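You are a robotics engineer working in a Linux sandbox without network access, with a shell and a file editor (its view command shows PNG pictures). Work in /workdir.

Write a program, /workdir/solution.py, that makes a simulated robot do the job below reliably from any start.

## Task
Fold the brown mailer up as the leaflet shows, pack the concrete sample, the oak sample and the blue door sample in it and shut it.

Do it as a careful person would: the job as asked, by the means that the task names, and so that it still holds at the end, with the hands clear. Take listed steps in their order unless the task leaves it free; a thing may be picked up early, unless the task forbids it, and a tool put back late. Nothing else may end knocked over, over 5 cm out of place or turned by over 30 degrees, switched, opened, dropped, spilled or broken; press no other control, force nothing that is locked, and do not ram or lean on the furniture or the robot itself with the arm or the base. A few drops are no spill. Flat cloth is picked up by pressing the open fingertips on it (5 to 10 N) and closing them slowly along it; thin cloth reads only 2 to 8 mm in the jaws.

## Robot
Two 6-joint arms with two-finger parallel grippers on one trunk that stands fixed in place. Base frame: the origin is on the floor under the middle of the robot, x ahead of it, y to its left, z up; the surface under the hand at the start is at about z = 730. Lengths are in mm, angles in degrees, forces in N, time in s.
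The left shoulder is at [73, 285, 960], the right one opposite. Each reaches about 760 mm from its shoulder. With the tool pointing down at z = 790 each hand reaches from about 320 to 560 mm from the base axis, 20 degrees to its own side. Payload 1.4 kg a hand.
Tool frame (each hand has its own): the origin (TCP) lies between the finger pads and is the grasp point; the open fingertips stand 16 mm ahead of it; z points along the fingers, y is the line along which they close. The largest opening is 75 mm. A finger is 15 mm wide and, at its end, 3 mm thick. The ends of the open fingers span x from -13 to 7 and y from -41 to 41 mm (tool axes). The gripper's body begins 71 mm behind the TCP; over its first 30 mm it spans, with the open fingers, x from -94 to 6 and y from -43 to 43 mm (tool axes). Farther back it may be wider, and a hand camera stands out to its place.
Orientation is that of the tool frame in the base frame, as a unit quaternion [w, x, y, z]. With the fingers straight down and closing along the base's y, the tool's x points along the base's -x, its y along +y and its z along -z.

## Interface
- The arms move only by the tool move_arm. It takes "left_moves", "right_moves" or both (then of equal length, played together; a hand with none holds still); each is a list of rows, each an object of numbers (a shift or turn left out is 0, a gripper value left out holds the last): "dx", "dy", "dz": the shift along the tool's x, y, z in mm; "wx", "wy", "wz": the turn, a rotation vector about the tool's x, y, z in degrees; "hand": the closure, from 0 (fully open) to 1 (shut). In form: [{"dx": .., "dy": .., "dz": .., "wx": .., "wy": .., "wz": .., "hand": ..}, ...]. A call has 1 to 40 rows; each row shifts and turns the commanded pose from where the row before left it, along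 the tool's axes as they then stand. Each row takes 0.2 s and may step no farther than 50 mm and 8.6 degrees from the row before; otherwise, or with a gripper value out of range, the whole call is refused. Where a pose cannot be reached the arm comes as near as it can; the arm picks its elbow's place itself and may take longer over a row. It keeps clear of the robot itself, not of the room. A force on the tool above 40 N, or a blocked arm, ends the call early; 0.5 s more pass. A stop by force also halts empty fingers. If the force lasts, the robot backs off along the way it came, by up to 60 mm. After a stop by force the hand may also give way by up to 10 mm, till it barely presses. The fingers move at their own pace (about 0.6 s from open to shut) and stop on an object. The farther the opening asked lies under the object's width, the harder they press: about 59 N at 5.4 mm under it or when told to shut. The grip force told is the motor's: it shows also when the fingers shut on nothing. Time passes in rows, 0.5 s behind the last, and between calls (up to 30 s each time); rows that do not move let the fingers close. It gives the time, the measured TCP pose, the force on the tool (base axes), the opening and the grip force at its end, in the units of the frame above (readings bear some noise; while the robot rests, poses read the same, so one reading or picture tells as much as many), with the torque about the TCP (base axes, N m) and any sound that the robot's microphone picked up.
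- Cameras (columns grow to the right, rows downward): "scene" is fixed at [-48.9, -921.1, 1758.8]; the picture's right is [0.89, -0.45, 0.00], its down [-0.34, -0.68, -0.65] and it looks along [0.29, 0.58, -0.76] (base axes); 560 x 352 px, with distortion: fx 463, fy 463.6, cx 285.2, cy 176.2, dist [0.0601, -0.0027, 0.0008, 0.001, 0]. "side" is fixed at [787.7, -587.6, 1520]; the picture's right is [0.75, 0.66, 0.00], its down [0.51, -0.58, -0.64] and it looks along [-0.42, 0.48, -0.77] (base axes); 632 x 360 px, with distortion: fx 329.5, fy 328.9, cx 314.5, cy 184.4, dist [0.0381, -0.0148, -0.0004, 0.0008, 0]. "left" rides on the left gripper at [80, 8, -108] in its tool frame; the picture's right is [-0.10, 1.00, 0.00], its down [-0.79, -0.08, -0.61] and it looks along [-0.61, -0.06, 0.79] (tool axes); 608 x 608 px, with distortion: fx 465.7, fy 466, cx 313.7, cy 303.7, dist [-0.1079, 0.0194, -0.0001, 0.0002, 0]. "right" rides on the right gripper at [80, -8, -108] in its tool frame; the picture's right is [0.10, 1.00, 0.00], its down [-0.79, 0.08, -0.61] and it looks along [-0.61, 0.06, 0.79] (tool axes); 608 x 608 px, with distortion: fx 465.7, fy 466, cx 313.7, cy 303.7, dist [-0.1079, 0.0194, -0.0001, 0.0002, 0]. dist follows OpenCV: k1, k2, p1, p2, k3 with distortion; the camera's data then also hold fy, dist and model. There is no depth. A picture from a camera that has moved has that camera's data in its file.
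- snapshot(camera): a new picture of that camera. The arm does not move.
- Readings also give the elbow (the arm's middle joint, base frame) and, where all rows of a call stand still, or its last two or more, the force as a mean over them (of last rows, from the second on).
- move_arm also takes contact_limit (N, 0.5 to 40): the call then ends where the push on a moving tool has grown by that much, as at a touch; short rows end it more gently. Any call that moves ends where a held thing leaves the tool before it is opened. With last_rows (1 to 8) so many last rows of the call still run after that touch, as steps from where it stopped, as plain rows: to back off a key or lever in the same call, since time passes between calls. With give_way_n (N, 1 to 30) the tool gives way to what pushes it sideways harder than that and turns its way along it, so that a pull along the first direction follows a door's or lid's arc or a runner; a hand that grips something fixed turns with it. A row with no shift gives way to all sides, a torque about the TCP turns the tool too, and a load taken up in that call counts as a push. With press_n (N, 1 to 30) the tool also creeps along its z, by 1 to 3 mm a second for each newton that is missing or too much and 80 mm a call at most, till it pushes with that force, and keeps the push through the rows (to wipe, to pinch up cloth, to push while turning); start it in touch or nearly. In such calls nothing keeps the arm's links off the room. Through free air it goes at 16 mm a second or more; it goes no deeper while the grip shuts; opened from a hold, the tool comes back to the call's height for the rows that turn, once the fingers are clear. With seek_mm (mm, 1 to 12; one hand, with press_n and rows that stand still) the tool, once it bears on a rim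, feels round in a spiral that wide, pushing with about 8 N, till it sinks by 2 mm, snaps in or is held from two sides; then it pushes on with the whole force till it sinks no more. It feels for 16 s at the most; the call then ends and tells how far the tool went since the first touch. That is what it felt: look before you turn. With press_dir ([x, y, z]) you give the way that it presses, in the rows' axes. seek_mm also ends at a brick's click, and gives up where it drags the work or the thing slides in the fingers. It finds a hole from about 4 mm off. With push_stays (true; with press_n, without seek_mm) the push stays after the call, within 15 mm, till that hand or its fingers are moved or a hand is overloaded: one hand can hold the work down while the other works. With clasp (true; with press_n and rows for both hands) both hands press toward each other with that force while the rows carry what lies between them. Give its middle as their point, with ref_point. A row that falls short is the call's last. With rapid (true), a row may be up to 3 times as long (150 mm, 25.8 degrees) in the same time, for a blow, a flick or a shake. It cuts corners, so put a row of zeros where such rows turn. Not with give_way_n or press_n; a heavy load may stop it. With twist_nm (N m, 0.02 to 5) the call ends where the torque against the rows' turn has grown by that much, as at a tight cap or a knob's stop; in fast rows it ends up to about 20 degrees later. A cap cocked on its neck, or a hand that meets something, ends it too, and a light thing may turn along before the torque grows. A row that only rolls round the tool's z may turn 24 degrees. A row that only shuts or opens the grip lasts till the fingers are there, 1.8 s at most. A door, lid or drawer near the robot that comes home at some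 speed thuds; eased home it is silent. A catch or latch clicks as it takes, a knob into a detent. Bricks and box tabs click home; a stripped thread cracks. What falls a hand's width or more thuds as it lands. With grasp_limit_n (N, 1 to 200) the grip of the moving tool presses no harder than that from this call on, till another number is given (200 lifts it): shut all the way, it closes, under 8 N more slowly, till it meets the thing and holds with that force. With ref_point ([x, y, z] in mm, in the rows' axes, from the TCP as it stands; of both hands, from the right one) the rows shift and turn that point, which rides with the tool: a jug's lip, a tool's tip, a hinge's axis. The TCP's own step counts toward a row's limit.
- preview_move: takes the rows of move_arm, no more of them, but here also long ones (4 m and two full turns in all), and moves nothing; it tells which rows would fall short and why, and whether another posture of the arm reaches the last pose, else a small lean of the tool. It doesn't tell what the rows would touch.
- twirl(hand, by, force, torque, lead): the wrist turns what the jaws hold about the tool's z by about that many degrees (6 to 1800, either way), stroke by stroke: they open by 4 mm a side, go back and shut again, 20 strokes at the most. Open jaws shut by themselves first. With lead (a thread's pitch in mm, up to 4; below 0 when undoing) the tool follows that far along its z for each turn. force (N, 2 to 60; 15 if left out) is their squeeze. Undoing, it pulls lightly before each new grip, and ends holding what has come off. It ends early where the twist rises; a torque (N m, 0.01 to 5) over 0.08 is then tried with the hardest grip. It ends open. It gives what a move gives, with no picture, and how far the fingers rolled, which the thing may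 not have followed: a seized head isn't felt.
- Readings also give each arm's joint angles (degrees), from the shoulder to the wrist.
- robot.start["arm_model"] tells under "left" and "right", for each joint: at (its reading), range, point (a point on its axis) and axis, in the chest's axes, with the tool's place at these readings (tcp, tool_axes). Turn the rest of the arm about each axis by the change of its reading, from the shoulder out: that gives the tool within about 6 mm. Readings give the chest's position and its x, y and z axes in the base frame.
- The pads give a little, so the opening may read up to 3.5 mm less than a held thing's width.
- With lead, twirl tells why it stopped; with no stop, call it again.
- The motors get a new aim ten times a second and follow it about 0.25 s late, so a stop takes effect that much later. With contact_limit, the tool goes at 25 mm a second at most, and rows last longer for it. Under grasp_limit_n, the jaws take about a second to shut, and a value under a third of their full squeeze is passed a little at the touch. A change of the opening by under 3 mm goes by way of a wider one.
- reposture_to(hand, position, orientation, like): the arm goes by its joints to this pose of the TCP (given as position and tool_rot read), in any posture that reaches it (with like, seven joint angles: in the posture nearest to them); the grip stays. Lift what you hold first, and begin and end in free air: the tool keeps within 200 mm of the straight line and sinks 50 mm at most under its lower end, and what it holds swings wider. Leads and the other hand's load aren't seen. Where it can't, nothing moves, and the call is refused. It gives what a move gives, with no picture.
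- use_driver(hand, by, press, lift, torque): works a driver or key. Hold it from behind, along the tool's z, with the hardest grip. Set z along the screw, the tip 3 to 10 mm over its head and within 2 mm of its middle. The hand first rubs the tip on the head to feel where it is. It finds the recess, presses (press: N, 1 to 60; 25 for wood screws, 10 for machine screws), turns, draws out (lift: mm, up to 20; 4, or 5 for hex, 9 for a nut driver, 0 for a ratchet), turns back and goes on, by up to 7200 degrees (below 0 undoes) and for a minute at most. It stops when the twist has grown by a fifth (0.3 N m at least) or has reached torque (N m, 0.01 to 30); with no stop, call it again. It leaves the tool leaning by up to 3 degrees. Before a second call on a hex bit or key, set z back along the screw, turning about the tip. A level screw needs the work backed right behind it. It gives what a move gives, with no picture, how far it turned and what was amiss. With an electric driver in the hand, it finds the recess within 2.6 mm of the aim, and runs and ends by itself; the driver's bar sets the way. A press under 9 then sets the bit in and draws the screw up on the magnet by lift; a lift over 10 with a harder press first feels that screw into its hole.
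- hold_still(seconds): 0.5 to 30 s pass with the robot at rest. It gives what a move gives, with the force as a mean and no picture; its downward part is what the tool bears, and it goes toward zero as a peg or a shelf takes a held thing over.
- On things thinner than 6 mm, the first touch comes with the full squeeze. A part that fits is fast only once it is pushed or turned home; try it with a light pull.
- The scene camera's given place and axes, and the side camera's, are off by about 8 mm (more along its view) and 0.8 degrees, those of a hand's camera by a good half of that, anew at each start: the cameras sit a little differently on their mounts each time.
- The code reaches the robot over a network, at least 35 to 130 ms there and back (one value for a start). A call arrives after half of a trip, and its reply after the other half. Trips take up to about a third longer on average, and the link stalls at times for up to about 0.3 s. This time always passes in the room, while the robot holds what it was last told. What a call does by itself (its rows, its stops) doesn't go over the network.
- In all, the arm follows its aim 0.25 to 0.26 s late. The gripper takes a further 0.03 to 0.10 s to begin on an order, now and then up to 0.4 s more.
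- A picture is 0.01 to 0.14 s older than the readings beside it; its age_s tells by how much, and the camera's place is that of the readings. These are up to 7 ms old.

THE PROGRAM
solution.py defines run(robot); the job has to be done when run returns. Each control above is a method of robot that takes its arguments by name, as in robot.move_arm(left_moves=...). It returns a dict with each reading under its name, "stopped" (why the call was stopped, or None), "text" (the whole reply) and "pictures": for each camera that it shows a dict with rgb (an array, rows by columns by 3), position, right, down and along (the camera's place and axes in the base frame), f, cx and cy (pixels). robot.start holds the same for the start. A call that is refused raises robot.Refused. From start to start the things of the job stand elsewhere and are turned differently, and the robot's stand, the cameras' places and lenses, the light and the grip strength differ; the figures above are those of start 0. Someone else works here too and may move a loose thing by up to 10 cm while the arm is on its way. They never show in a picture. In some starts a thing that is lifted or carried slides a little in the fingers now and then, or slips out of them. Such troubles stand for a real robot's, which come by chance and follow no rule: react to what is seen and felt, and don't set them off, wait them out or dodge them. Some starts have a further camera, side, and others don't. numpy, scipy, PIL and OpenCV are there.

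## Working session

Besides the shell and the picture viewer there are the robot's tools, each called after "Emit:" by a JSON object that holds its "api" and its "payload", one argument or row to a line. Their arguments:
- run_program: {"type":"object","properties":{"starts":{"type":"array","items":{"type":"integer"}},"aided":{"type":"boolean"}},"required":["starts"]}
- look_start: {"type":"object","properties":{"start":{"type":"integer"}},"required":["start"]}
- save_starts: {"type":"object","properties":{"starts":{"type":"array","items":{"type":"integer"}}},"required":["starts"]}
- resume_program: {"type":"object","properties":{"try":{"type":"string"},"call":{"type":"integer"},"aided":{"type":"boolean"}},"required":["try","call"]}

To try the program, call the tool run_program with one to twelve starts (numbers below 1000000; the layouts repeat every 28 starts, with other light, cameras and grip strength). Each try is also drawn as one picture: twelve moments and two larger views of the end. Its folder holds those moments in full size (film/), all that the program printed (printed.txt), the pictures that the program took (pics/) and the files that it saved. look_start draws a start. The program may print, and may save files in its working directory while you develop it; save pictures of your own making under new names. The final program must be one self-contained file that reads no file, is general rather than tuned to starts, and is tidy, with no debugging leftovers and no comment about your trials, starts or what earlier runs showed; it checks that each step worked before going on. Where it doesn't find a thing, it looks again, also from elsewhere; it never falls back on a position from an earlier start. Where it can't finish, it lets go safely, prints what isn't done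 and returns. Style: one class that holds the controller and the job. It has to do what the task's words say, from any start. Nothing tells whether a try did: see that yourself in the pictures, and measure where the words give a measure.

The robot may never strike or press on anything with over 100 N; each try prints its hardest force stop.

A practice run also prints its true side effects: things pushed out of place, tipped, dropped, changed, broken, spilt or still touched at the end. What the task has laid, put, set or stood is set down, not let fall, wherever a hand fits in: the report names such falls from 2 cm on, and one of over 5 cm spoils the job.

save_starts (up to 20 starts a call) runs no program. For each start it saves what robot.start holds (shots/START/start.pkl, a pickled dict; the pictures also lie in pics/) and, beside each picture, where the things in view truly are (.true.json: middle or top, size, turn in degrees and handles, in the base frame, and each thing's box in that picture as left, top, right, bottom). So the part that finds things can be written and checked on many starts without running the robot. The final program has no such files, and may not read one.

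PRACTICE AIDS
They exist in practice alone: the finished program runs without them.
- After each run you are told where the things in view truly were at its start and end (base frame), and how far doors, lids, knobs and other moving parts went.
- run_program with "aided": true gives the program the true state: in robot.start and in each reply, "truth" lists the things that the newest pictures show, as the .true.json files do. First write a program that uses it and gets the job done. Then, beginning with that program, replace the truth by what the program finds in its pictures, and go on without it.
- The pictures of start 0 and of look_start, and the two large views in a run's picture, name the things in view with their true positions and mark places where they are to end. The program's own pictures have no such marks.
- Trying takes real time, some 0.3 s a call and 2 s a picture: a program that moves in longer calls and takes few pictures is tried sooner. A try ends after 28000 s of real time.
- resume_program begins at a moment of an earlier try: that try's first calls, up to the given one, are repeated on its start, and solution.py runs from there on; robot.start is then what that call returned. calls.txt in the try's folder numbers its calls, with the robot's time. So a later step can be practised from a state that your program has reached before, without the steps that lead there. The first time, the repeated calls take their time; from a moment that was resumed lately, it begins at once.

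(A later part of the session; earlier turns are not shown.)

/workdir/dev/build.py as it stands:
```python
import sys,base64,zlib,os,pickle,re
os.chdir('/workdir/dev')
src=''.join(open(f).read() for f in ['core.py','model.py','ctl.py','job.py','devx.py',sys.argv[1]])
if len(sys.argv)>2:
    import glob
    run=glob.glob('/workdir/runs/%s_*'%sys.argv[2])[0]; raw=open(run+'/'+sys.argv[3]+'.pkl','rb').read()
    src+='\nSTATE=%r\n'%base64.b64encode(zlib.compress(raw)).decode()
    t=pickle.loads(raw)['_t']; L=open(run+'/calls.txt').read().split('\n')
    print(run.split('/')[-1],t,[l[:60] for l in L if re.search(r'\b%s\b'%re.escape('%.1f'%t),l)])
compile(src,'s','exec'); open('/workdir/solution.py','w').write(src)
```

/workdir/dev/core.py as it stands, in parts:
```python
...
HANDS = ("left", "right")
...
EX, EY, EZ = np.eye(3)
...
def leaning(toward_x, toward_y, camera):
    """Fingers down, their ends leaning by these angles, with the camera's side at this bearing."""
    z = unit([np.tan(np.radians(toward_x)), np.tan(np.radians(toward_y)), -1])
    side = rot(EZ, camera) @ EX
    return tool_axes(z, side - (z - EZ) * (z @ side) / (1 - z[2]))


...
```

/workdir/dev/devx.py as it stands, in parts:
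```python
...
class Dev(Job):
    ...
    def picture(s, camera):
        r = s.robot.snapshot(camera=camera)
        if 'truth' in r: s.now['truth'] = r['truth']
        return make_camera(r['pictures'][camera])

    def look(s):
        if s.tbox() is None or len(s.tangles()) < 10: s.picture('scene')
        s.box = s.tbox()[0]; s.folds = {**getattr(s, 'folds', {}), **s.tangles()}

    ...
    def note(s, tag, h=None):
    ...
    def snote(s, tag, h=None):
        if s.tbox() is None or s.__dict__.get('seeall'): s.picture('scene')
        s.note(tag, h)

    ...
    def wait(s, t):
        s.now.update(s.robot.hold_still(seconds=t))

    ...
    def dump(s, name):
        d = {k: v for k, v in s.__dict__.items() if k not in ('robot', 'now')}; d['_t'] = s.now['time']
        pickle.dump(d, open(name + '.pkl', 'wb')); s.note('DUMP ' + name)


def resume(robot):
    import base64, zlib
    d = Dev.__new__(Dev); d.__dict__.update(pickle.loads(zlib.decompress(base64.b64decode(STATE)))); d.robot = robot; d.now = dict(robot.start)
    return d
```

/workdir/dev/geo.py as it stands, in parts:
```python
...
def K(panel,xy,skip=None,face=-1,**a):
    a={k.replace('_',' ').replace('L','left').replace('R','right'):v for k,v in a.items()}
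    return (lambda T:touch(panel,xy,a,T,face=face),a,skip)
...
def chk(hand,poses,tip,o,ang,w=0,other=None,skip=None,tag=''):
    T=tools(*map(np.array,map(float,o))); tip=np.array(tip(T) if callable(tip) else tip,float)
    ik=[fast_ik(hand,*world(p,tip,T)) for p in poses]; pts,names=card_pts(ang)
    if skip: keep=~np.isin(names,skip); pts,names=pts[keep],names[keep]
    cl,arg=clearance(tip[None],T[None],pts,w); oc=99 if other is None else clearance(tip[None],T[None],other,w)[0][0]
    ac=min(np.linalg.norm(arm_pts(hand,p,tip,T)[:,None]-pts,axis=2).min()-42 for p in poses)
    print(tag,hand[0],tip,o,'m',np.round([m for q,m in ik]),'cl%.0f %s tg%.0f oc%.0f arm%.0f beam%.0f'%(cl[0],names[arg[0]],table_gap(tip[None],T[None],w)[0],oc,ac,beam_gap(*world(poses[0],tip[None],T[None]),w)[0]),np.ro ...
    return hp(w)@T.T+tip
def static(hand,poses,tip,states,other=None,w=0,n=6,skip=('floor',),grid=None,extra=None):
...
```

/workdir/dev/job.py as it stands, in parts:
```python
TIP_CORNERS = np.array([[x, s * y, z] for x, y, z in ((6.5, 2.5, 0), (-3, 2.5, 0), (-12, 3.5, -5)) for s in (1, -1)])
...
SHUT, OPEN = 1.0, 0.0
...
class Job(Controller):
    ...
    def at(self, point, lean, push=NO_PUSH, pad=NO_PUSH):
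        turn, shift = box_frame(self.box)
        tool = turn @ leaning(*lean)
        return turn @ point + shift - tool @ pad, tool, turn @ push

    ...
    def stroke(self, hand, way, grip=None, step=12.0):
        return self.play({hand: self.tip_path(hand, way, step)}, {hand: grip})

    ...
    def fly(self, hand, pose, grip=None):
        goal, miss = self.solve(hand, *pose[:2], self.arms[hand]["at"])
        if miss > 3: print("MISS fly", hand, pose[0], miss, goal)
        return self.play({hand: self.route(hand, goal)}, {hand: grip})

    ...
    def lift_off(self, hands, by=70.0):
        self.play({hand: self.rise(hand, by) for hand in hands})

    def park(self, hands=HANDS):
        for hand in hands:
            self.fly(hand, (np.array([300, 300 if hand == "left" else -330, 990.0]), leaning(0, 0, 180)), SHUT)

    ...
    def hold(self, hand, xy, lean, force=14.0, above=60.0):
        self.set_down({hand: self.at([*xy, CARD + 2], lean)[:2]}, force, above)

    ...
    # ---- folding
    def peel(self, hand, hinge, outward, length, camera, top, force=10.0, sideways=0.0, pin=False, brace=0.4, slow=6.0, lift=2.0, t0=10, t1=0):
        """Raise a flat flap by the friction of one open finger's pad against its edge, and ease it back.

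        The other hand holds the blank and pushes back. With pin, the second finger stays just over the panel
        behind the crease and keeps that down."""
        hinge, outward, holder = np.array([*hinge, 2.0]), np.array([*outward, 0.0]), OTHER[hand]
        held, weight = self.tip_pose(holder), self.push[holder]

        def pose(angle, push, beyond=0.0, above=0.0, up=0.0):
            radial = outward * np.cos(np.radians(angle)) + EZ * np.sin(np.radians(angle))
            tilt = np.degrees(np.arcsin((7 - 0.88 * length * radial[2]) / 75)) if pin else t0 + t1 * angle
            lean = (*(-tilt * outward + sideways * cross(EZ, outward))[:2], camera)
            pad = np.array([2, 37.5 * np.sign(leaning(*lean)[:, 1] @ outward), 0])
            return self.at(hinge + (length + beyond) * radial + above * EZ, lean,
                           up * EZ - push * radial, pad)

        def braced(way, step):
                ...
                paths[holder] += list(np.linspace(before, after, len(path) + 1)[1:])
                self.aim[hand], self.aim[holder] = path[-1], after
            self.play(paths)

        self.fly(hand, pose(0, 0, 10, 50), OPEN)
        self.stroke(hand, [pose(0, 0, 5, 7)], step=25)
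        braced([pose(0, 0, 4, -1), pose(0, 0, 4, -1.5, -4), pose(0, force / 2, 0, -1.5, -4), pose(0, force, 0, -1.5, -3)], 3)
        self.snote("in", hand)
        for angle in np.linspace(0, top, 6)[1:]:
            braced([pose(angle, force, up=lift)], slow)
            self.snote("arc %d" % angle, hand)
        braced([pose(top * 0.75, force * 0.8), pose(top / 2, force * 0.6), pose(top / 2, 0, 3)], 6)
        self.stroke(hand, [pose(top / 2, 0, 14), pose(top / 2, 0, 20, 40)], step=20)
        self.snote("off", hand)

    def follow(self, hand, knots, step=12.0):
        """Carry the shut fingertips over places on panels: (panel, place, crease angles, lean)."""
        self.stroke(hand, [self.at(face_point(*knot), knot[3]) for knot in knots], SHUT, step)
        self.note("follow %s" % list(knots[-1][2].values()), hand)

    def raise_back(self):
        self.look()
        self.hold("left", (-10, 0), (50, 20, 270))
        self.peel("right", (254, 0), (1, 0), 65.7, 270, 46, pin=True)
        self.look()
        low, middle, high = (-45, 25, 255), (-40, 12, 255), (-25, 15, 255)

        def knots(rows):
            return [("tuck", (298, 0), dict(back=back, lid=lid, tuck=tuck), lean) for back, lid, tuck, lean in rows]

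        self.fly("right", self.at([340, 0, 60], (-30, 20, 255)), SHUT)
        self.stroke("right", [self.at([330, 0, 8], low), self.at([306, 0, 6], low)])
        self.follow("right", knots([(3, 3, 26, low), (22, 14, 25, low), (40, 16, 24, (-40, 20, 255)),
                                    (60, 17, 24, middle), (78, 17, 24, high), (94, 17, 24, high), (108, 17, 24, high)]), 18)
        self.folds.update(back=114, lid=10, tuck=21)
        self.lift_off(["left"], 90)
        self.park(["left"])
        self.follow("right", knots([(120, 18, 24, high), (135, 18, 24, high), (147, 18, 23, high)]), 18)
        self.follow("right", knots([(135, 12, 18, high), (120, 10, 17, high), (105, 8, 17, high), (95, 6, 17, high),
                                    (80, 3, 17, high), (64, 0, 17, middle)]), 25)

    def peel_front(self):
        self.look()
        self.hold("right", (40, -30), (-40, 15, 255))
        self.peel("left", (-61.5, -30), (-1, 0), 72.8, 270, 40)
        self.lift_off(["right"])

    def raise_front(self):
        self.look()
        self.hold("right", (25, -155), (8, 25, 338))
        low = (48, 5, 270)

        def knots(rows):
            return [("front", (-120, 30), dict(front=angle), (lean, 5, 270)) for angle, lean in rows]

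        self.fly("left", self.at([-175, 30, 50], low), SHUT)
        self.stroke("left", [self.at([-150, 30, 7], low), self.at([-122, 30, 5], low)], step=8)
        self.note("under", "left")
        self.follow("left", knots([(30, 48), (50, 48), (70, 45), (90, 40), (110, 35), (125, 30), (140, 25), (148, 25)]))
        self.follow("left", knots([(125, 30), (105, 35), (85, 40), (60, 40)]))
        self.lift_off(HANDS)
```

Emit:
{"api": "resume_program", "payload": {
  "try": "025_start17",
  "call": 70,
  "aided": true
}}

```text
start 17: the program ran to its end; ended at 170 s after 23 calls; force stops 0; side effects: sample mailer is still touched; picture: runs/026_start17/film.png
truly, at the start (base frame, mm): brown mailer middle [497.0, -192.0, 731.0], turned 170.0 degrees; concrete sample middle [383.0, 34.0, 738.0], turned -111.0 degrees; brown mailer inside top [496.0, -196.0, 733.0], turned 170.0 degrees; oak sample middle [540.0, 173.0, 738.0], turned -31.0 degrees; blue door sample middle [514.0, 70.0, 738.0], turned 167.0 degrees; soap pump middle [390.0, 425.0, 778.0], turned -90.0 degrees; swivel spout middle [509.0, 387.0, 842.0], turned 50.0 degrees; soap pump flange middle [320.0, 425.0, 760.0], turned -90.0 degrees; spout bush middle [300.0, 325.0, 747.0], turned -90.0 degrees; spout trim ring middle [370.0, 325.0, 736.0], turned -90.0 degrees; soap nozzle middle [461.0, 311.0, 742.0], turned 80.0 degrees; brown mailer right inner wall middle [281.0, -154.0, 731.0], turned to 0.0 degrees (shut 90.0, open 0.0); brown mailer right wall top middle [320.0, -161.0, 731.0], turned to 0.0 degrees (shut 90.0, open 0.0); brown mailer right outer wall middle [359.0, -168.0, 731.0], turned to 0.0 degrees (shut 90.0, open 0.0); brown mailer right front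 ear middle [388.0, -75.0, 731.0], turned to -0.0 degrees (shut 90.0, open 0.0); brown mailer right back ear middle [355.0, -265.0, 731.0], turned to 0.0 degrees (shut 90.0, open 0.0)
truly, at the end (base frame, mm): brown mailer middle [428.0, -129.0, 731.0], turned 179.0 degrees; concrete sample middle [371.0, 193.0, 738.0], turned -98.0 degrees; brown mailer inside top [427.0, -133.0, 733.0], turned 179.0 degrees; oak sample middle [554.0, 219.0, 738.0], turned -45.0 degrees; blue door sample middle [476.0, 188.0, 738.0], turned 168.0 degrees; brown mailer back wall middle [427.0, -227.0, 731.0], turned to 0.0 degrees (shut 90.0, open 0.0); brown mailer front wall middle [428.0, -31.0, 737.0], turned to 8.4 degrees (shut 90.0, open 0.0); brown mailer right back ear middle [299.0, -224.0, 732.0], turned to 0.1 degrees (shut 90.0, open 0.0); brown mailer right outer wall middle [288.0, -127.0, 732.0], turned to 0.1 degrees (shut 90.0, open 0.0); brown mailer right front ear middle [301.0, -31.0, 737.0], turned to 0.0 degrees (shut 90.0, open 0.0); brown mailer lid middle [426.0, -323.0, 732.0], turned to -0.0 degrees (shut 90.0, open 0.0); brown mailer right wall top middle [248.0, -127.0, 732.0], turned to -0.0 degrees (shut 90.0, open 0.0); brown mailer right lid wing middle [306.0, -322.0, 732.0], turned to 0.2 degrees (shut 90.0, open 0.0); brown mailer left front ear middle [556.0, -33.0, 737.0], turned to 0.2 degrees (shut 90.0, open 0.0); brown mailer left back ear middle [554.0, -226.0, 732.0], turned to 0.1 degrees (shut 90.0, open 0.0); brown mailer left outer wall middle [568.0, -130.0, 732.0], turned to 0.1 degrees (shut 90.0, open 0.0)
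truly, parts that move: brown mailer right inner wall turns from 90 (shut) to 0 (open) degrees: 0 at the start, 0 to 0 on the way, 0 at the end; brown mailer right wall top turns from 90 (shut) to 0 (open) degrees: 0 at the start, 0 to 0 on the way, -0 at the end; brown mailer right outer wall turns from 90 (shut) to 0 (open) degrees: 0 at the start, 0 to 0.1 on the way, 0.1 at the end; brown mailer right front ear turns from 90 (shut) to 0 (open) degrees: -0 at the start, -0 to 0.1 on the way, 0 at the end; brown mailer right back ear turns from 90 (shut) to 0 (open) degrees: 0 at the start, 0 to 0.1 on the way, 0.1 at the end; brown mailer right lid wing turns from 90 (shut) to 0 (open) degrees: 0.2 at the start, 0.2 to 0.3 on the way, 0.2 at the end; brown mailer back wall turns from 90 (shut) to 0 (open) degrees: -0 at the start, -0 to 0.1 on the way, 0 at the end; brown mailer front wall turns from 90 (shut) to 0 (open) degrees: -0 at the start, -0.3 to 25.2 on the way, 8.4 at the end
{'force': 10, 't0': 3, 't1': -0.7}
route left 0 0
in t147 l(-93 -26 3) e(4 3 0) F(-8 1 2)  
arc 7 t148 l(-91 -26 12) e(5 2 3) F(-13 -2 -1) front=10 
arc 14 t149 l(-90 -25 15) e(5 3 0) F(-3 6 -2) front=14 
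MISS left [399. -36. 750.] 18.5 [45. 84. 15. 86. 98. 44.]
arc 21 t150 l(-66 -26 20) e(27 3 -1) F(-0 -0 0) front=2 
MISS left [398. -37. 753.] 6.3 [ 45.  83.  16.  86. 100.  45.]
MISS left [399. -39. 755.] 12.7 [ 46.  83.  16.  86. 101.  46.]
arc 28 t151 l(-58 -28 21) e(35 3 -4) F(-2 -1 2)  
MISS left [398. -39. 757.] 10.7 [ 47.  82.  17.  86. 103.  47.]
MISS left [399. -43. 760.] 21.4 [ 47.  82.  17.  86. 104.  47.]
arc 35 t152 l(-58 -29 22) e(34 3 -6) F(-0 -0 -1)  
MISS left [399. -38. 754.] 11.0 [ 46.  95.   4.  86. 101.  46.]
off t156 l(-113 -27 61) e(0 1 -3) F(1 0 -1)  
{'force': 14, 't0': 3, 't1': -0.7}
in t160 l(-90 -26 4) e(6 2 2) F(-8 7 1)  
arc 7 t162 l(-89 -27 14) e(7 1 4) F(-8 7 -1) front=13 
arc 14 t162 l(-87 -27 17) e(8 1 2) F(-15 -2 1) front=18 
MISS left [402. -36. 750.] 10.3 [44. 84. 14. 86. 98. 43.]
arc 21 t163 l(-86 -26 19) e(8 3 -2) F(-9 4 1) front=21 
MISS left [401. -37. 753.] 6.6 [ 45.  84.  15.  86. 100.  44.]
MISS left [402. -39. 755.] 13.2 [ 46.  83.  16.  86. 101.  45.]
arc 28 t164 l(-86 -26 20) e(7 5 -5) F(-7 7 -1) front=22 
MISS left [400. -39. 757.] 10.8 [ 47.  83.  16.  86. 103.  45.]
MISS left [402. -42. 760.] 21.7 [ 47.  82.  17.  86. 104.  46.]
arc 35 t165 l(-85 -27 21) e(6 6 -7) F(-8 5 1) front=25 
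MISS left [399. -37. 756.] 5.9 [ 46.  92.   4.  86. 103.  45.]
MISS left [402. -38. 754.] 55.3 [45. 90.  4. 86. 99. 40.]
off t170 l(-114 -26 61) e(-1 2 -3) F(3 5 -0) front=8 
DUMP peeled t170 front=8
```

```bash
cd /workdir/dev; python - <<'E'
s=open('job.py').read()
s=s.replace("force=10.0, sideways=0.0, pin=False, brace=0.4, slow=6.0, lift=2.0, t0=10, t1=0","force=15.0, sideways=0.0, pin=False, brace=0.4, slow=6.0, lift=2.0, t0=4, t1=0")
s=s.replace('''    def raise_back(self):''','''    def slip_under(self, hand, edge, outward, lean, depth=13.0):
        """Slide the shut fingertips along the table under a flap's raised edge."""
        edge, outward = np.array([*edge, -(TIP_CORNERS @ leaning(*lean).T)[:, 2].min()]), np.array([*outward, 0.0])
        self.fly(hand, self.at(edge + 30 * outward + 45 * EZ, lean), SHUT)
        self.stroke(hand, [self.at(edge + 14 * outward + 8 * EZ, lean)], step=20)
        self.stroke(hand, [self.at(edge + 10 * outward, lean), self.at(edge + 7 * outward, lean, -1.5 * EZ),
                           self.at(edge - 5 * outward, lean, -1.5 * EZ), self.at(edge - depth * outward + EZ, lean)], step=6)
        self.note("under", hand)

    def raise_back(self):''')
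s=s.replace('''        self.hold("left", (-10, 0), (50, 20, 270))
        self.peel("right", (254, 0), (1, 0), 65.7, 270, 46, pin=True)''','''        self.hold("left", (-10, 0), (50, 20, 270), 22)
        self.peel("right", (254, 0), (1, 0), 65.7, 270, 44, 12, pin=True)''')
s=s.replace('''        self.fly("right", self.at([340, 0, 60], (-30, 20, 255)), SHUT)
        self.stroke("right", [self.at([330, 0, 8], low), self.at([306, 0, 6], low)])
''','''        self.slip_under("right", (319, 0), (1, 0), low)
''')
s=s.replace('''        self.hold("right", (40, -30), (-40, 15, 255))
        self.peel("left", (-61.5, -30), (-1, 0), 72.8, 270, 40)''','''        self.hold("right", (40, -50), (-40, 15, 255), 22)
        self.peel("left", (-61.5, -50), (-1, 0), 72.8, 270, 30)''')
s=s.replace('''        self.fly("left", self.at([-175, 30, 50], low), SHUT)
        self.stroke("left", [self.at([-150, 30, 7], low), self.at([-122, 30, 5], low)], step=8)
        self.note("under", "left")
''','''        self.slip_under("left", (-133, 30), (-1, 0), low)
''')
open('job.py','w').write(s)
E
cat > x.py <<'E'


def run(robot):
    d = resume(robot); d.peel_front(); d.note('A'); d.park(['right']); d.raise_back(); d.picture('scene'); d.wait(.5); d.dump('back')
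    d.raise_front(); d.park(); d.picture('scene'); d.wait(.5); d.dump('walls')
E
python build.py x.py 025 p1
```

```text
025_start17 133.3 ['70 133.3 s hold_still']
```

Emit:
{"api": "resume_program", "payload": {
  "try": "025_start17",
  "call": 70,
  "aided": true
}}

```text
start 17: the program ran to its end; ended at 244 s after 50 calls; force stops 0; side effects: none; picture: runs/027_start17/film.png
truly, at the start (base frame, mm): brown mailer middle [497.0, -192.0, 731.0], turned 170.0 degrees; concrete sample middle [383.0, 34.0, 738.0], turned -111.0 degrees; brown mailer inside top [496.0, -196.0, 733.0], turned 170.0 degrees; oak sample middle [540.0, 173.0, 738.0], turned -31.0 degrees; blue door sample middle [514.0, 70.0, 738.0], turned 167.0 degrees; soap pump middle [390.0, 425.0, 778.0], turned -90.0 degrees; swivel spout middle [509.0, 387.0, 842.0], turned 50.0 degrees; soap pump flange middle [320.0, 425.0, 760.0], turned -90.0 degrees; spout bush middle [300.0, 325.0, 747.0], turned -90.0 degrees; spout trim ring middle [370.0, 325.0, 736.0], turned -90.0 degrees; soap nozzle middle [461.0, 311.0, 742.0], turned 80.0 degrees; brown mailer right inner wall middle [281.0, -154.0, 731.0], turned to 0.0 degrees (shut 90.0, open 0.0); brown mailer right wall top middle [320.0, -161.0, 731.0], turned to 0.0 degrees (shut 90.0, open 0.0); brown mailer right outer wall middle [359.0, -168.0, 731.0], turned to 0.0 degrees (shut 90.0, open 0.0); brown mailer right front ear middle [388.0, -75.0, 731.0], turned to -0.0 degrees (shut 90.0, open 0.0); brown mailer right back ear middle [355.0, -265.0, 731.0], turned to 0.0 degrees (shut 90.0, open 0.0)
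truly, at the end (base frame, mm): brown mailer middle [412.0, -219.0, 731.0], turned 151.0 degrees; concrete sample middle [371.0, 193.0, 738.0], turned -98.0 degrees; brown mailer inside top [410.0, -223.0, 733.0], turned 151.0 degrees; oak sample middle [554.0, 219.0, 738.0], turned -45.0 degrees; blue door sample middle [476.0, 188.0, 738.0], turned 168.0 degrees; brown mailer tuck flap middle [351.0, -330.0, 945.0], turned to 18.3 degrees (shut 90.0, open 0.0); brown mailer lid middle [359.0, -315.0, 855.0], turned to 6.0 degrees (shut 90.0, open 0.0); brown mailer right lid wing middle [255.0, -257.0, 856.0], turned to 0.2 degrees (shut 90.0, open 0.0); brown mailer left lid wing middle [464.0, -372.0, 856.0], turned to 0.1 degrees (shut 90.0, open 0.0); spout bush middle [300.0, 325.0, 747.0], turned -90.0 degrees; swivel spout middle [509.0, 387.0, 842.0], turned 50.0 degrees; brown mailer back wall middle [375.0, -286.0, 765.0], turned to 66.3 degrees (shut 90.0, open 0.0); soap pump middle [390.0, 425.0, 778.0], turned -90.0 degrees; brown mailer right back ear middle [263.0, -224.0, 764.0], turned to -0.9 degrees (shut 90.0, open 0.0); soap pump flange middle [320.0, 425.0, 760.0], turned -90.0 degrees; spout trim ring middle [370.0, 325.0, 736.0], turned -90.0 degrees
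truly, parts that move: brown mailer right inner wall turns from 90 (shut) to 0 (open) degrees: 0 at the start, 0 to 0.5 on the way, 0.5 at the end; brown mailer right wall top turns from 90 (shut) to 0 (open) degrees: 0 at the start, 0 to 1.3 on the way, 1.2 at the end; brown mailer right outer wall turns from 90 (shut) to 0 (open) degrees: 0 at the start, -0.1 to 0.1 on the way, -0 at the end; brown mailer right front ear turns from 90 (shut) to 0 (open) degrees: -0 at the start, -0 to 1.3 on the way, 1.3 at the end; brown mailer right back ear turns from 90 (shut) to 0 (open) degrees: 0 at the start, -2.8 to 0.1 on the way, -0.9 at the end; brown mailer right lid wing turns from 90 (shut) to 0 (open) degrees: 0.3 at the start, 0.2 to 0.3 on the way, 0.2 at the end; brown mailer lid turns from 90 (shut) to 0 (open) degrees: 0 at the start, 0 to 21.3 on the way, 6 at the end; brown mailer tuck flap turns from 90 (shut) to 0 (open) degrees: 0.3 at the start, 0.2 to 42.3 on the way, 18.3 at the end
route left 0 0
in t147 l(-91 -46 4) e(6 2 1) F(-18 -3 1)  
arc 6 t148 l(-91 -46 14) e(6 3 2) F(-12 1 -2) front=7 
arc 12 t149 l(-90 -46 19) e(5 2 -1) F(-12 3 -2) front=11 
arc 18 t150 l(-88 -46 26) e(5 2 -1) F(-15 -1 -1) front=18 
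arc 24 t151 l(-86 -46 33) e(5 2 -1) F(-12 -0 2) front=23 
arc 30 t152 l(-43 -40 46) e(44 8 5) F(-4 -4 1) front=5 
off t155 l(-113 -47 65) e(1 1 -4) F(-0 0 -1)  
A t158 front=5 
route left 0 0
in t173 r(279 2 4) e(-4 0 0) F(11 2 4)  
arc 8 t174 r(278 2 11) e(-3 -0 -0) F(12 1 -0) lid=2 
arc 17 t175 r(277 2 15) e(-2 -0 -1) F(13 1 0) lid=3 tuck=8 
arc 26 t176 r(276 2 20) e(-1 0 -2) F(13 2 2) tuck=15 lid=4 
arc 35 t177 r(274 2 25) e(1 -0 -2) F(13 -3 3) tuck=22 
arc 44 t178 r(266 2 28) e(-1 0 -3) F(10 2 3) tuck=42 lid=0 
off t182 r(298 1 65) e(2 -1 -1) F(-1 -2 1) tuck=18 
under t188 r(309 -0 3) e(3 -0 -1) F(4 2 1)  
follow [108, 17, 24] t195 r(-63 -1 196) e(2 -1 2) F(2 -1 0) tuck=22 back=114 lid=9 
route left 0 6
follow [147, 18, 23] t204 r(-161 -1 75) e(-2 -1 5) F(3 -1 2) box(-2 -0 0) tilt16 back=137 front=15 lid=21 Rbe=-3 
follow [64, 0, 17] t208 r(160 -1 219) e(2 -1 2) F(-2 -3 -2) tuck=18 lid=7 front=0 back=71 Rbe=0 
DUMP back t210 tuck=18 lid=7 back=71 
route right 0 0
route left 0 0
under t226 l(-125 34 1) e(-5 4 -2) F(-4 -2 2) box(2 0 0) tilt0 tuck=0 lid=0 back=70 front=8 
follow [148] t230 l(-15 36 33) e(-1 6 -1) F(-3 -6 -0) box(91 -15 -27) tilt0 front=6 back=66 lid=6 
follow [60] t232 l(-95 33 49) e(-1 3 -1) F(-0 0 0) box(91 -15 -27) tilt0  
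route left 0 0
route right 0 0
DUMP walls t244 box(90 -14 -28) tilt0 tuck=18 lid=6 back=66
```

```bash
cd /workdir/dev; cat > c.py <<'E'
from geo import *
P=[(428,-129,-91),(460,-110,-91)]; B=dict(back=81,lid=20,tuck=17)
for H,xy,w in (((0,30,270),(12,-170),75),((0,25,270),(25,-155),50),((-8,28,286),(20,-160),60)):
  for dz in (40,0): h=chk('right',P,[xy[0],xy[1]-dz*.5,3+dz],H,dict(front=139,**B),w=w,skip=['right outer','right top','right inner'])
  for a,o in ((90,(45,5,270)),(125,(42,5,270)),(140,(42,5,270))):
    f,an,_=K('front',(-120,-25),front=a,**B); chk('left',P,f,o,an,other=h)
print('R')
S=[dict(front=80,back=b,lid=14,tuck=22) for b in (0,60,90,110,125,139)]
for xy in ((-20,-168),(-35,-168)): static('left',P,[*xy,3],S,skip=('floor','right outer','right top','right inner'),n=3)
E
python c.py
```

```text
 r [  12. -190.   43.] (0, 30, 270) m [20. 28.] cl-18 right wing tg63 oc99 arm73 beam-17 [ 53.   2. 155.   5.  66.  50.]
 r [  12. -170.    3.] (0, 30, 270) m [20. 29.] cl-14 right wing tg23 oc99 arm41 beam0 [ 48.  16. 155. -11.  68.  45.]
 l [-64.9 -25.   60. ] (45, 5, 270) m [53. 51.] cl6 front tg74 oc83 arm135 beam147 [-32.  46.  96.   7.  55. -41.]
 l [-29.9 -25.   50.8] (42, 5, 270) m [57. 55.] cl7 front tg66 oc44 arm140 beam146 [-36.  51.  88.  11.  59. -44.]
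 l [-18.  -25.   40.6] (42, 5, 270) m [58. 56.] cl8 front tg56 oc29 arm131 beam146 [-37.  53.  86.  10.  60. -45.]
 r [  25. -175.   43.] (0, 25, 270) m [23. 31.] cl-24 right wing tg65 oc99 arm50 beam-16 [ 44.   3. 152.   7.  73.  42.]
 r [  25. -155.    3.] (0, 25, 270) m [24. 33.] cl-18 right wing tg25 oc99 arm12 beam18 [ 40.  16. 151.  -7.  74.  39.]
 l [-64.9 -25.   60. ] (45, 5, 270) m [53. 51.] cl6 front tg74 oc82 arm135 beam147 [-32.  46.  96.   7.  55. -41.]
 l [-29.9 -25.   50.8] (42, 5, 270) m [57. 55.] cl7 front tg66 oc63 arm140 beam146 [-36.  51.  88.  11.  59. -44.]
 l [-18.  -25.   40.6] (42, 5, 270) m [58. 56.] cl8 front tg56 oc50 arm131 beam146 [-37.  53.  86.  10.  60. -45.]
 r [  20. -180.   43.] (-8, 28, 286) m [17. 25.] cl-14 right wing tg65 oc99 arm56 beam-17 [ 46.  -0. 158.  -2.  75.  27.]
 r [  20. -160.    3.] (-8, 28, 286) m [18. 27.] cl-10 right wing tg25 oc99 arm20 beam9 [ 42.  15. 157. -18.  77.  24.]
 l [-64.9 -25.   60. ] (45, 5, 270) m [53. 51.] cl6 front tg74 oc89 arm135 beam147 [-32.  46.  96.   7.  55. -41.]
 l [-29.9 -25.   50.8] (42, 5, 270) m [57. 55.] cl7 front tg66 oc50 arm140 beam146 [-36.  51.  88.  11.  59. -44.]
 l [-18.  -25.   40.6] (42, 5, 270) m [58. 56.] cl8 front tg56 oc36 arm131 beam146 [-37.  53.  86.  10.  60. -45.]
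R
   [ -20. -168.    3.] (40, 10, 120) m31 cl-4 tg20 oc99 c63.5
   [ -20. -168.    3.] (10, 10, 135) m48 cl-6 tg28 oc99 c78.5
   [ -20. -168.    3.] (-20, 0, 90) m6 cl-8 tg26 oc99 c113.2
   [ -35. -168.    3.] (50, 30, 300) m27 cl-6 tg-2 oc99 c99.6
   [ -35. -168.    3.] (30, 10, 135) m44 cl-7 tg23 oc99 c101.1
   [ -35. -168.    3.] (0, 10, 135) m49 cl-8 tg28 oc99 c106.8
```

```bash
cd /workdir/dev; cat > c.py <<'E'
from geo import *
P=[(428,-129,-91)]; B=dict(back=78,lid=12,tuck=18)
S=[dict(front=f,**B) for f in (10,60,90,115,139)]
for xy in ((30,-40),(35,-75),(35,-100)): print(xy); static('right',P,[*xy,3],S,skip=('floor','right outer'),n=4)
E
python c.py
```

```text
(30, -40)
   [ 30. -40.   3.] (10, 0, 270) m44 cl-4 tg29 oc99 c53.8
   [ 30. -40.   3.] (10, 10, 270) m58 cl-4 tg27 oc99 c54.9
   [ 30. -40.   3.] (0, 30, 300) m43 cl-4 tg22 oc99 c64.7
   [ 30. -40.   3.] (10, 10, 285) m58 cl-6 tg27 oc99 c81.0
(35, -75)
   [ 35. -75.   3.] (10, 30, 270) m39 cl-4 tg22 oc99 c54.9
   [ 35. -75.   3.] (10, 0, 270) m50 cl-4 tg29 oc99 c57.6
   [ 35. -75.   3.] (10, 20, 270) m49 cl-4 tg25 oc99 c59.6
   [ 35. -75.   3.] (10, 10, 270) m59 cl-5 tg27 oc99 c71.6
(35, -100)
   [  35. -100.    3.] (10, 10, 270) m54 cl-2 tg27 oc99 c36.3
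   [  35. -100.    3.] (10, 20, 270) m44 cl-2 tg25 oc99 c41.2
   [  35. -100.    3.] (10, 30, 270) m34 cl-3 tg22 oc99 c44.5
   [  35. -100.    3.] (0, 40, 300) m23 cl-3 tg18 oc99 c45.1
```

```bash
cd /workdir/runs; cat 019_start17/printed.txt | cut -c1-150; cat 017_start17/printed.txt | cut -c1-150 | tail -22
```

```text
hold t196 l(-13 1 -1) e(-3 1 -6) F(-4 -3 18) tuck=0 lid=19 
80 t196 r(78 -0 59) e(0 -0 -2) F(1 0 -1)  
95 t198 r(60 -1 63) e(-2 -1 0) F(1 3 -1) back=95 
110 t199 r(46 -1 59) e(1 -1 -1) F(-0 1 2) back=109 
free t201 box(-8 -0 -1) tilt0 back=101 lid=18 tuck=17 
125 t205 r(36 -2 43) e(7 -2 -10) F(1 -0 1) box(-29 0 -2) tilt0 back=89 
135 t206 r(30 -3 35) e(9 -3 -11) F(0 4 -1) box(-37 0 -2) tilt0 back=87 lid=17 
145 t207 r(24 -3 25) e(10 -3 -13) F(0 0 1) box(-44 0 -2) tilt0 back=85 
155 t208 r(19 -3 16) e(11 -3 -14) F(1 -1 1) box(-48 1 -2) tilt0 back=83 
165 t209 r(14 -3 8) e(10 -3 -12) F(0 0 1) box(-52 1 -2) tilt0 back=81 tuck=0 
174 t210 r(14 -4 1) e(13 -4 -10) F(8 -5 17) box(-53 1 -2) tilt0  
155 t211 r(13 -2 21) e(5 -2 -9) F(-0 -1 -1) box(-57 2 -2) tilt0 back=79 tuck=17 
135 t213 r(27 -1 39) e(6 -1 -7) F(-1 0 -2) box(-57 2 -2) tilt0  
115 t214 r(43 0 54) e(4 0 -4) F(-1 3 -1) box(-57 2 -2) tilt0  
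100 t215 r(57 0 59) e(1 0 -3) F(-0 0 -0) box(-57 2 -2) tilt0  
85 t216 r(73 1 61) e(1 1 -0) F(-2 -3 1) box(-57 2 -2) tilt0  
70 t217 r(89 1 57) e(2 1 0) F(-1 -2 1) box(-57 2 -2) tilt0  
DUMP up t218 box(-57 2 -2) tilt0 back=79 lid=17 tuck=17 
under t152 r(310 0 3) e(4 0 -3) F(5 0 1)  
3 3 26 t153 r(302 2 31) e(8 2 -6) F(6 0 1) tuck=29 lid=4 
22 14 25 t155 r(258 3 130) e(6 3 -5) F(2 1 -1) tuck=25 lid=13 back=20 
40 16 24 t156 r(202 3 185) e(5 3 -5) F(2 2 -0) tuck=24 back=40 lid=14 
60 20 24 t158 r(116 3 223) e(4 3 -3) F(1 0 -0) tuck=22 back=65 lid=12 
80 27 24 t160 r(16 1 223) e(3 1 -0) F(1 -2 -0) tuck=21 back=93 lid=10 
100 35 25 t161 r(-71 0 179) e(5 0 3) F(4 -2 6) tuck=-4 back=122 lid=9 
80 27 24 t163 r(15 1 223) e(2 1 -1) F(0 1 -0) tuck=8 back=99 lid=5 
60 20 22 t165 r(117 2 226) e(3 2 -0) F(-1 -3 -1) back=74 lid=3 
45 14 20 t166 r(190 0 198) e(2 0 -0) F(-1 -4 -2) back=56 lid=0 
30 8 18 t168 r(249 -1 145) e(1 -1 -1) F(-1 1 1) back=53 
DUMP up t169 tuck=8 back=53 
```

View /workdir/runs/027_start17/film.png

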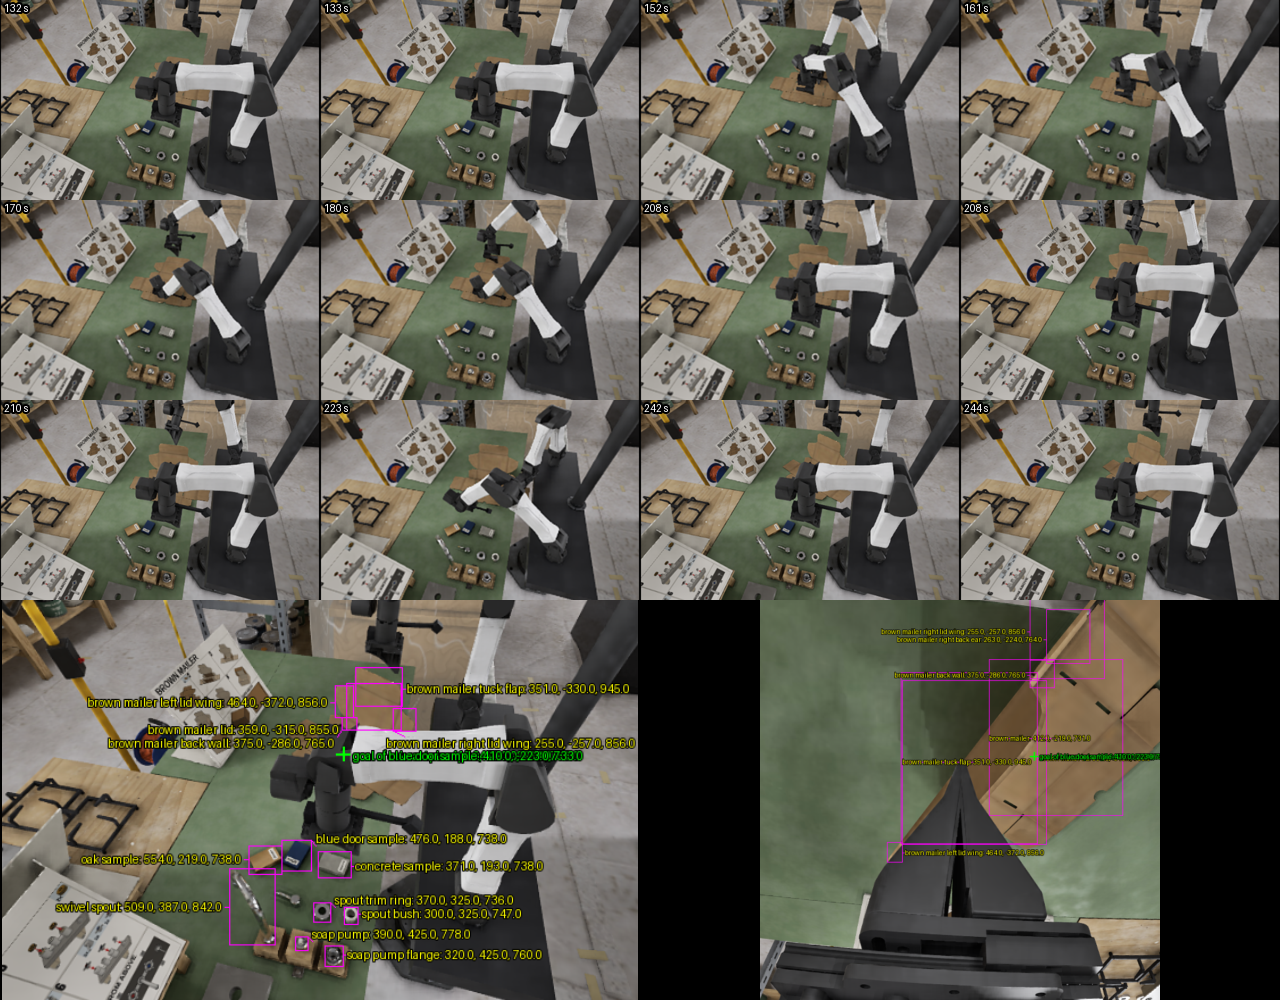

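```bash
cd /workdir/dev; cat > c.py <<'E'
from geo import *
P=[(440,-120,-91),(500,-90,-91)]
S=[dict(front=f,back=b,lid=l,tuck=22) for f in (75,) for b,l in ((0,0),(60,12),(90,10),(110,10),(125,10),(139,10),(139,22))]
g=(np.arange(-10,51,5),np.arange(-10,41,5),np.arange(90,330,10))
for xy in ((-10,-172),(-25,-172),(-15,-190),(-35,-190)): static('left',P,[*xy,3],S,skip=('floor','right outer','right top','right inner'),n=2,grid=g)
E
python c.py; cat lay.py | head -30
```

```text
   [ -10. -172.    3.] (15, 10, 130) m37 cl-1 tg27 oc99 c31.0
   [ -10. -172.    3.] (5, 15, 150) m56 cl-2 tg27 oc99 c33.3
   [ -25. -172.    3.] (10, 10, 120) m27 cl0 tg27 oc99 c17.1
   [ -25. -172.    3.] (30, 10, 120) m25 cl-1 tg24 oc99 c27.3
   [ -15. -190.    3.] (0, 10, 150) m45 cl4 tg28 oc99 c3.8
   [ -15. -190.    3.] (-10, 15, 180) m27 cl4 tg25 oc99 c4.4
   [ -35. -190.    3.] (30, 5, 120) m25 cl8 tg24 oc99 c0.9
   [ -35. -190.    3.] (25, 5, 120) m25 cl7 tg26 oc99 c1.0
exec(open('core.py').read()); exec(open('model.py').read())
import pickle,json,sys
from PIL import Image,ImageDraw
def top(cam,x0,x1,y0,y1,res):
    xs=np.arange(x1,x0,-res); ys=np.arange(y1,y0,-res)
    P=np.stack([*np.meshgrid(xs,ys,indexing='ij'),np.full((len(xs),len(ys)),730.)],-1)
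    px=project(cam,P).astype(np.float32)
    return cv2.remap(cam['rgb'],px[...,0],px[...,1],cv2.INTER_LINEAR)
ims=[]
x0,x1,y0,y1,res=50,950,-750,550,3.4
for s in map(int,sys.argv[1:]):
    st=pickle.load(open(f'../shots/{s}/start.pkl','rb'))
    im=Image.fromarray(top(make_camera(st['pictures']['scene']),x0,x1,y0,y1,res)); d=ImageDraw.Draw(im)
    f=lambda x,y:((y1-y)/res,(x1-x)/res)
    for x in range(200,901,200): d.line([f(x,y0),f(x,y1)],fill=(255,255,255) if x==400 else (120,120,120))
    for y in range(-600,501,300): d.line([f(x0,y),f(x1,y)],fill=(255,255,255) if y==0 else (120,120,120))
    d.text((3,3),str(s),fill=(255,255,0)); ims.append(im)
w,h=ims[0].size; W=Image.new('RGB',(w*4,h*((len(ims)+3)//4)))
for i,m in enumerate(ims): W.paste(m,(i%4*w,i//4*h))
W.save('/tmp/m.png')
```

```bash
cd /workdir/dev; python - <<'E'
s=open('job.py').read()
a=s.index("    def raise_back(")
s=s[:a]+'''    def loosen_tuck(self):
        self.look()
        self.hold("left", (-10, 0), (40, 20, 270), 22)
        self.peel("right", (254, 0), (1, 0), 65.7, 270, 42, 12, pin=True)
        self.lift_off(["left"])

    def raise_front(self):
        self.look()
        self.hold("right", (25, -45), (-40, 15, 255), 22)
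        self.peel("left", (-61.5, -45), (-1, 0), 72.8, 270, 24)

        def knots(rows):
            return [("front", (-118, -45), dict(front=angle), (lean, 5, 270)) for angle, lean in rows]

        self.slip_under("left", (-133, -45), (-1, 0), (48, 5, 270), 17)
        self.follow("left", knots([(30, 48), (50, 48)]))
        self.follow("left", knots([(70, 48), (90, 48)]))
        self.follow("left", knots([(110, 45), (125, 42), (140, 42), (148, 42)]))
        self.follow("left", knots([(125, 42), (105, 45), (85, 45), (60, 45)]))
        self.lift_off(HANDS)

    def raise_back(self):
        self.look()
        self.hold("left", (-30, -190), (22, 7, 122), 22)
        low, middle, high = (-45, 25, 255), (-40, 12, 255), (-25, 15, 255)

        def knots(rows):
            return [("tuck", (298, -30), dict(back=back, lid=lid, tuck=tuck), lean) for back, lid, tuck, lean in rows]

        self.slip_under("right", (317, -30), (1, 0), low)
        self.follow("right", knots([(3, 3, 26, low), (22, 14, 25, low), (40, 16, 24, (-40, 20, 255))]), 18)
        self.follow("right", knots([(60, 17, 24, middle), (78, 17, 24, high), (94, 17, 24, high), (108, 17, 24, high)]), 18)
        self.follow("right", knots([(120, 18, 24, high), (135, 18, 24, high)]), 18)
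        self.follow("right", knots([(143, 18, 23, high)]), 18)
        self.follow("right", knots([(135, 12, 18, high), (120, 10, 17, high), (105, 8, 17, high), (95, 6, 17, high),
                                    (80, 3, 17, high), (64, 0, 17, middle)]), 25)
        self.lift_off(["left"])
'''
s=s.replace('''        for angle in np.linspace(0, top, 6)[1:]:
            braced([pose(angle, force, up=lift)], slow)
            self.snote("arc %d" % angle, hand)
''','''        braced([pose(angle, force, up=lift) for angle in np.linspace(0, top, 6)[1:]], slow)
        self.snote("arc", hand)
''').replace("slow=6.0","slow=4.0")
open('job.py','w').write(s)
E
cat > c.py <<'E'
from geo import *
P=[(428,-129,-91)]
h=chk('right',P,[25,-45,3],(-40,15,255),dict(front=139,tuck=18),skip=['floor'])
for a,o in ((90,(48,5,270)),(125,(42,5,270)),(140,(42,5,270)),(148,(42,5,270))):
    f,an,_=K('front',(-118,-45),front=min(a,139)); chk('left',P,f,o,an,other=h)
h=chk('left',P,[-30,-190,3],(22,7,122),dict(front=80,tuck=18),skip=['right inner'])
for b in (94,120,135,143):
    f,an,_=K('tuck',(298,-30),front=80,back=b,lid=18,tuck=24); chk('right',P,f,(-25,15,255),an,other=h)
E
python c.py
cat > x.py <<'E'


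def run(robot):
    d = resume(robot); d.loosen_tuck(); d.raise_front(); d.picture('scene'); d.wait(.5); d.dump('front')
    d.raise_back(); d.park(); d.picture('scene'); d.wait(.5); d.dump('walls')
E
python build.py x.py 025 p1
```

```text
 r [ 25. -45.   3.] (-40, 15, 255) m [48.] cl16 back tg19 oc99 arm98 beam105 [  4.  39. 127.  -5. 128.  26.]
 l [-64.8 -45.   58. ] (48, 5, 270) m [51.] cl7 front tg67 oc96 arm135 beam127 [-32.  44. 104.  -1.  53. -43.]
 l [-31.1 -45.   49.2] (42, 5, 270) m [58.] cl7 front tg65 oc63 arm142 beam126 [-38.  48.  95.   7.  60. -45.]
 l [-20.1 -45.   40. ] (42, 5, 270) m [59.] cl6 front tg55 oc51 arm145 beam126 [-39.  50.  93.   6.  61. -46.]
 l [-20.1 -45.   40. ] (42, 5, 270) m [59.] cl6 front tg55 oc51 arm145 beam126 [-39.  50.  93.   6.  61. -46.]
 l [ -30. -190.    3.] (22, 7, 122) m [40.] cl7 right outer tg26 oc99 arm109 beam-11 [-71.  38. 117.   3.  89.  78.]
 r [-17.3 -30.  218.6] (-25, 15, 255) m [41.] cl9 tuck tg240 oc129 arm145 beam118 [ 17.  12. 100.  47. 109.  36.]
 r [-104.7  -30.   161.3] (-25, 15, 255) m [56.] cl10 tuck tg183 oc51 arm146 beam119 [ 29.  21. 101.  32. 104.  48.]
 r [-140.4  -30.   113. ] (-25, 15, 255) m [65.] cl7 tuck tg135 oc43 arm135 beam119 [ 34.  29. 102.  23. 102.  52.]
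 r [-154.   -30.    83.9] (-25, 15, 255) m [64.] cl8 tuck tg106 oc27 arm129 beam119 [ 35.  34. 102.  18. 101.  54.]
025_start17 133.3 ['70 133.3 s hold_still']
```

Emit:
{"api": "resume_program", "payload": {
  "try": "025_start17",
  "call": 70,
  "aided": true
}}

```text
start 17: the program crashed; ended at 198 s after 31 calls; force stops 1, the hardest at 40 N; side effects: none; picture: runs/028_start17/film.png
truly, at the start (base frame, mm): brown mailer middle [497.0, -192.0, 731.0], turned 170.0 degrees; concrete sample middle [383.0, 34.0, 738.0], turned -111.0 degrees; brown mailer inside top [496.0, -196.0, 733.0], turned 170.0 degrees; oak sample middle [540.0, 173.0, 738.0], turned -31.0 degrees; blue door sample middle [514.0, 70.0, 738.0], turned 167.0 degrees; soap pump middle [390.0, 425.0, 778.0], turned -90.0 degrees; swivel spout middle [509.0, 387.0, 842.0], turned 50.0 degrees; soap pump flange middle [320.0, 425.0, 760.0], turned -90.0 degrees; spout bush middle [300.0, 325.0, 747.0], turned -90.0 degrees; spout trim ring middle [370.0, 325.0, 736.0], turned -90.0 degrees; soap nozzle middle [461.0, 311.0, 742.0], turned 80.0 degrees; brown mailer right inner wall middle [281.0, -154.0, 731.0], turned to 0.0 degrees (shut 90.0, open 0.0); brown mailer right wall top middle [320.0, -161.0, 731.0], turned to 0.0 degrees (shut 90.0, open 0.0); brown mailer right outer wall middle [359.0, -168.0, 731.0], turned to 0.0 degrees (shut 90.0, open 0.0); brown mailer right front ear middle [388.0, -75.0, 731.0], turned to -0.0 degrees (shut 90.0, open 0.0); brown mailer right back ear middle [355.0, -265.0, 731.0], turned to 0.0 degrees (shut 90.0, open 0.0)
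truly, at the end (base frame, mm): brown mailer middle [428.0, -134.0, 731.0], turned 180.0 degrees; concrete sample middle [371.0, 193.0, 738.0], turned -98.0 degrees; brown mailer inside top [428.0, -138.0, 733.0], turned 180.0 degrees; oak sample middle [554.0, 219.0, 738.0], turned -45.0 degrees; blue door sample middle [476.0, 188.0, 738.0], turned 168.0 degrees; brown mailer right front ear middle [301.0, -37.0, 736.0], turned to 0.0 degrees (shut 90.0, open 0.0); brown mailer right wall top middle [248.0, -133.0, 732.0], turned to -0.0 degrees (shut 90.0, open 0.0); brown mailer right inner wall middle [209.0, -133.0, 732.0], turned to -0.0 degrees (shut 90.0, open 0.0); brown mailer right outer wall middle [288.0, -133.0, 732.0], turned to 0.4 degrees (shut 90.0, open 0.0); brown mailer back wall middle [427.0, -232.0, 732.0], turned to 0.1 degrees (shut 90.0, open 0.0); brown mailer right back ear middle [300.0, -230.0, 732.0], turned to 0.1 degrees (shut 90.0, open 0.0); brown mailer lid middle [426.0, -329.0, 732.0], turned to -0.2 degrees (shut 90.0, open 0.0); brown mailer right lid wing middle [307.0, -328.0, 732.0], turned to 0.4 degrees (shut 90.0, open 0.0); brown mailer front wall middle [428.0, -37.0, 736.0], turned to 6.9 degrees (shut 90.0, open 0.0); brown mailer left back ear middle [555.0, -232.0, 732.0], turned to 0.1 degrees (shut 90.0, open 0.0); brown mailer left outer wall middle [568.0, -135.0, 732.0], turned to 0.2 degrees (shut 90.0, open 0.0)
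truly, parts that move: brown mailer right inner wall turns from 90 (shut) to 0 (open) degrees: 0 at the start, 0 to 0 on the way, -0 at the end; brown mailer right wall top turns from 90 (shut) to 0 (open) degrees: 0 at the start, 0 to 0 on the way, -0 at the end; brown mailer right outer wall turns from 90 (shut) to 0 (open) degrees: 0 at the start, 0 to 0.4 on the way, 0.4 at the end; brown mailer right front ear turns from 90 (shut) to 0 (open) degrees: -0 at the start, -0 to 0.1 on the way, 0 at the end; brown mailer right back ear turns from 90 (shut) to 0 (open) degrees: 0 at the start, 0 to 0.1 on the way, 0.1 at the end; brown mailer right lid wing turns from 90 (shut) to 0 (open) degrees: 0.3 at the start, 0.2 to 0.4 on the way, 0.4 at the end; brown mailer lid turns from 90 (shut) to 0 (open) degrees: 0 at the start, -0.2 to 0.3 on the way, -0.2 at the end; brown mailer tuck flap turns from 90 (shut) to 0 (open) degrees: 0.3 at the start, 0.2 to 40 on the way, 16.8 at the end
181 l(-125 -42 22) e(-24 3 -20) F(-14 3 -0) front=20 
follow [90] t183 l(-129 -44 18) e(1 0 1) F(0 0 -0) box(3 -0 0) tilt0 front=7 
follow [148] t187 l(-15 -45 34) e(0 0 1) F(-1 -1 1) box(3 -0 0) tilt0  
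follow [60] t189 l(-93 -45 48) e(-0 0 -1) F(-1 -2 1) box(3 -0 0) tilt0  
DUMP front t193 box(3 -0 0) tilt0 front=7 
SHORT ["left hand out of reach, approached as far as the arm can: row 20 (row 20: the arm would meet the robot's body; short by 9.0 mm and 6.0 degrees)"]
Traceback (most recent call last):
  File "solution.py", line 849, in run
    d.raise_back(); d.park(); d.picture('scene'); d.wait(.5); d.dump('walls')
    ~~~~~~~~~~~~^^
  File "solution.py", line 736, in raise_back
    self.hold("left", (-30, -190), (22, 7, 122), 22)
    ~~~~~~~~~^^^^^^^^^^^^^^^^^^^^^^^^^^^^^^^^^^^^^^^
  File "solution.py", line 624, in hold
    self.set_down({hand: self.at([*xy, CARD + 2], lean)[:2]}, force, above)
    ~~~~~~~~~~~~~^^^^^^^^^^^^^^^^^^^^^^^^^^^^^^^^^^^^^^^^^^^^^^^^^^^^^^^^^^
  File "solution.py", line 618, in set_down
    self.fly(hand, (tip - above * tool[:, 2], tool), SHUT)
    ~~~~~~~~^^^^^^^^^^^^^^^^^^^^^^^^^^^^^^^^^^^^^^^^^^^^^^
  File "solution.py", line 595, in fly
    return self.play({hand: self.route(hand, goal)}, {hand: grip})
           ~~~~~~~~~^^^^^^^^^^^^^^^^^^^^^^^^^^^^^^^^^^^^^^^^^^^^^^
  File "solution.py", line 421, in play
    self.synchronise(hand)
    ~~~~~~~~~~~~~~~~^^^^^^
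  File "solution.py", line 464, in synchronise
    self.now.update(self.robot.reposture_to(hand=hand, position=[float(v) for v in tcp],
                    ~~~~~~~~~~~~~~~~~~~~~~~^^^^^^^^^^^^^^^^^^^^^^^^^^^^^^^^^^^^^^^^^^^^^
Refused: it found no way there; nothing moved
```

```bash
cd /workdir/runs; head -16 028_start17/printed.txt | cut -c1-170
```

```text
route left 0 0
in t147 r(278 2 4) e(-4 0 0) F(10 2 6)  
arc t149 r(267 3 26) e(-2 1 -4) F(11 1 4) tuck=40 
off t153 r(297 2 65) e(0 -0 -1) F(-0 1 -1) tuck=17 
route right 0 0
in t168 l(-91 -42 5) e(5 1 2) F(-17 -4 1) tuck=0 
arc t171 l(-86 -42 32) e(4 1 -2) F(-11 1 0) front=23 
off t174 l(-116 -42 63) e(-1 1 -1) F(1 1 -1) front=6 
under t180 l(-129 -43 1) e(-13 2 -2) F(-22 -0 13)  
follow [50] t181 l(-125 -42 22) e(-24 3 -20) F(-14 3 -0) front=20 
follow [90] t183 l(-129 -44 18) e(1 0 1) F(0 0 -0) box(3 -0 0) tilt0 front=7 
follow [148] t187 l(-15 -45 34) e(0 0 1) F(-1 -1 1) box(3 -0 0) tilt0  
follow [60] t189 l(-93 -45 48) e(-0 0 -1) F(-1 -2 1) box(3 -0 0) tilt0  
DUMP front t193 box(3 -0 0) tilt0 front=7 
SHORT ["left hand out of reach, approached as far as the arm can: row 20 (row 20: the arm would meet the robot's body; short by 9.0 mm and 6.0 degrees)"]
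Traceback (most recent call last):
```

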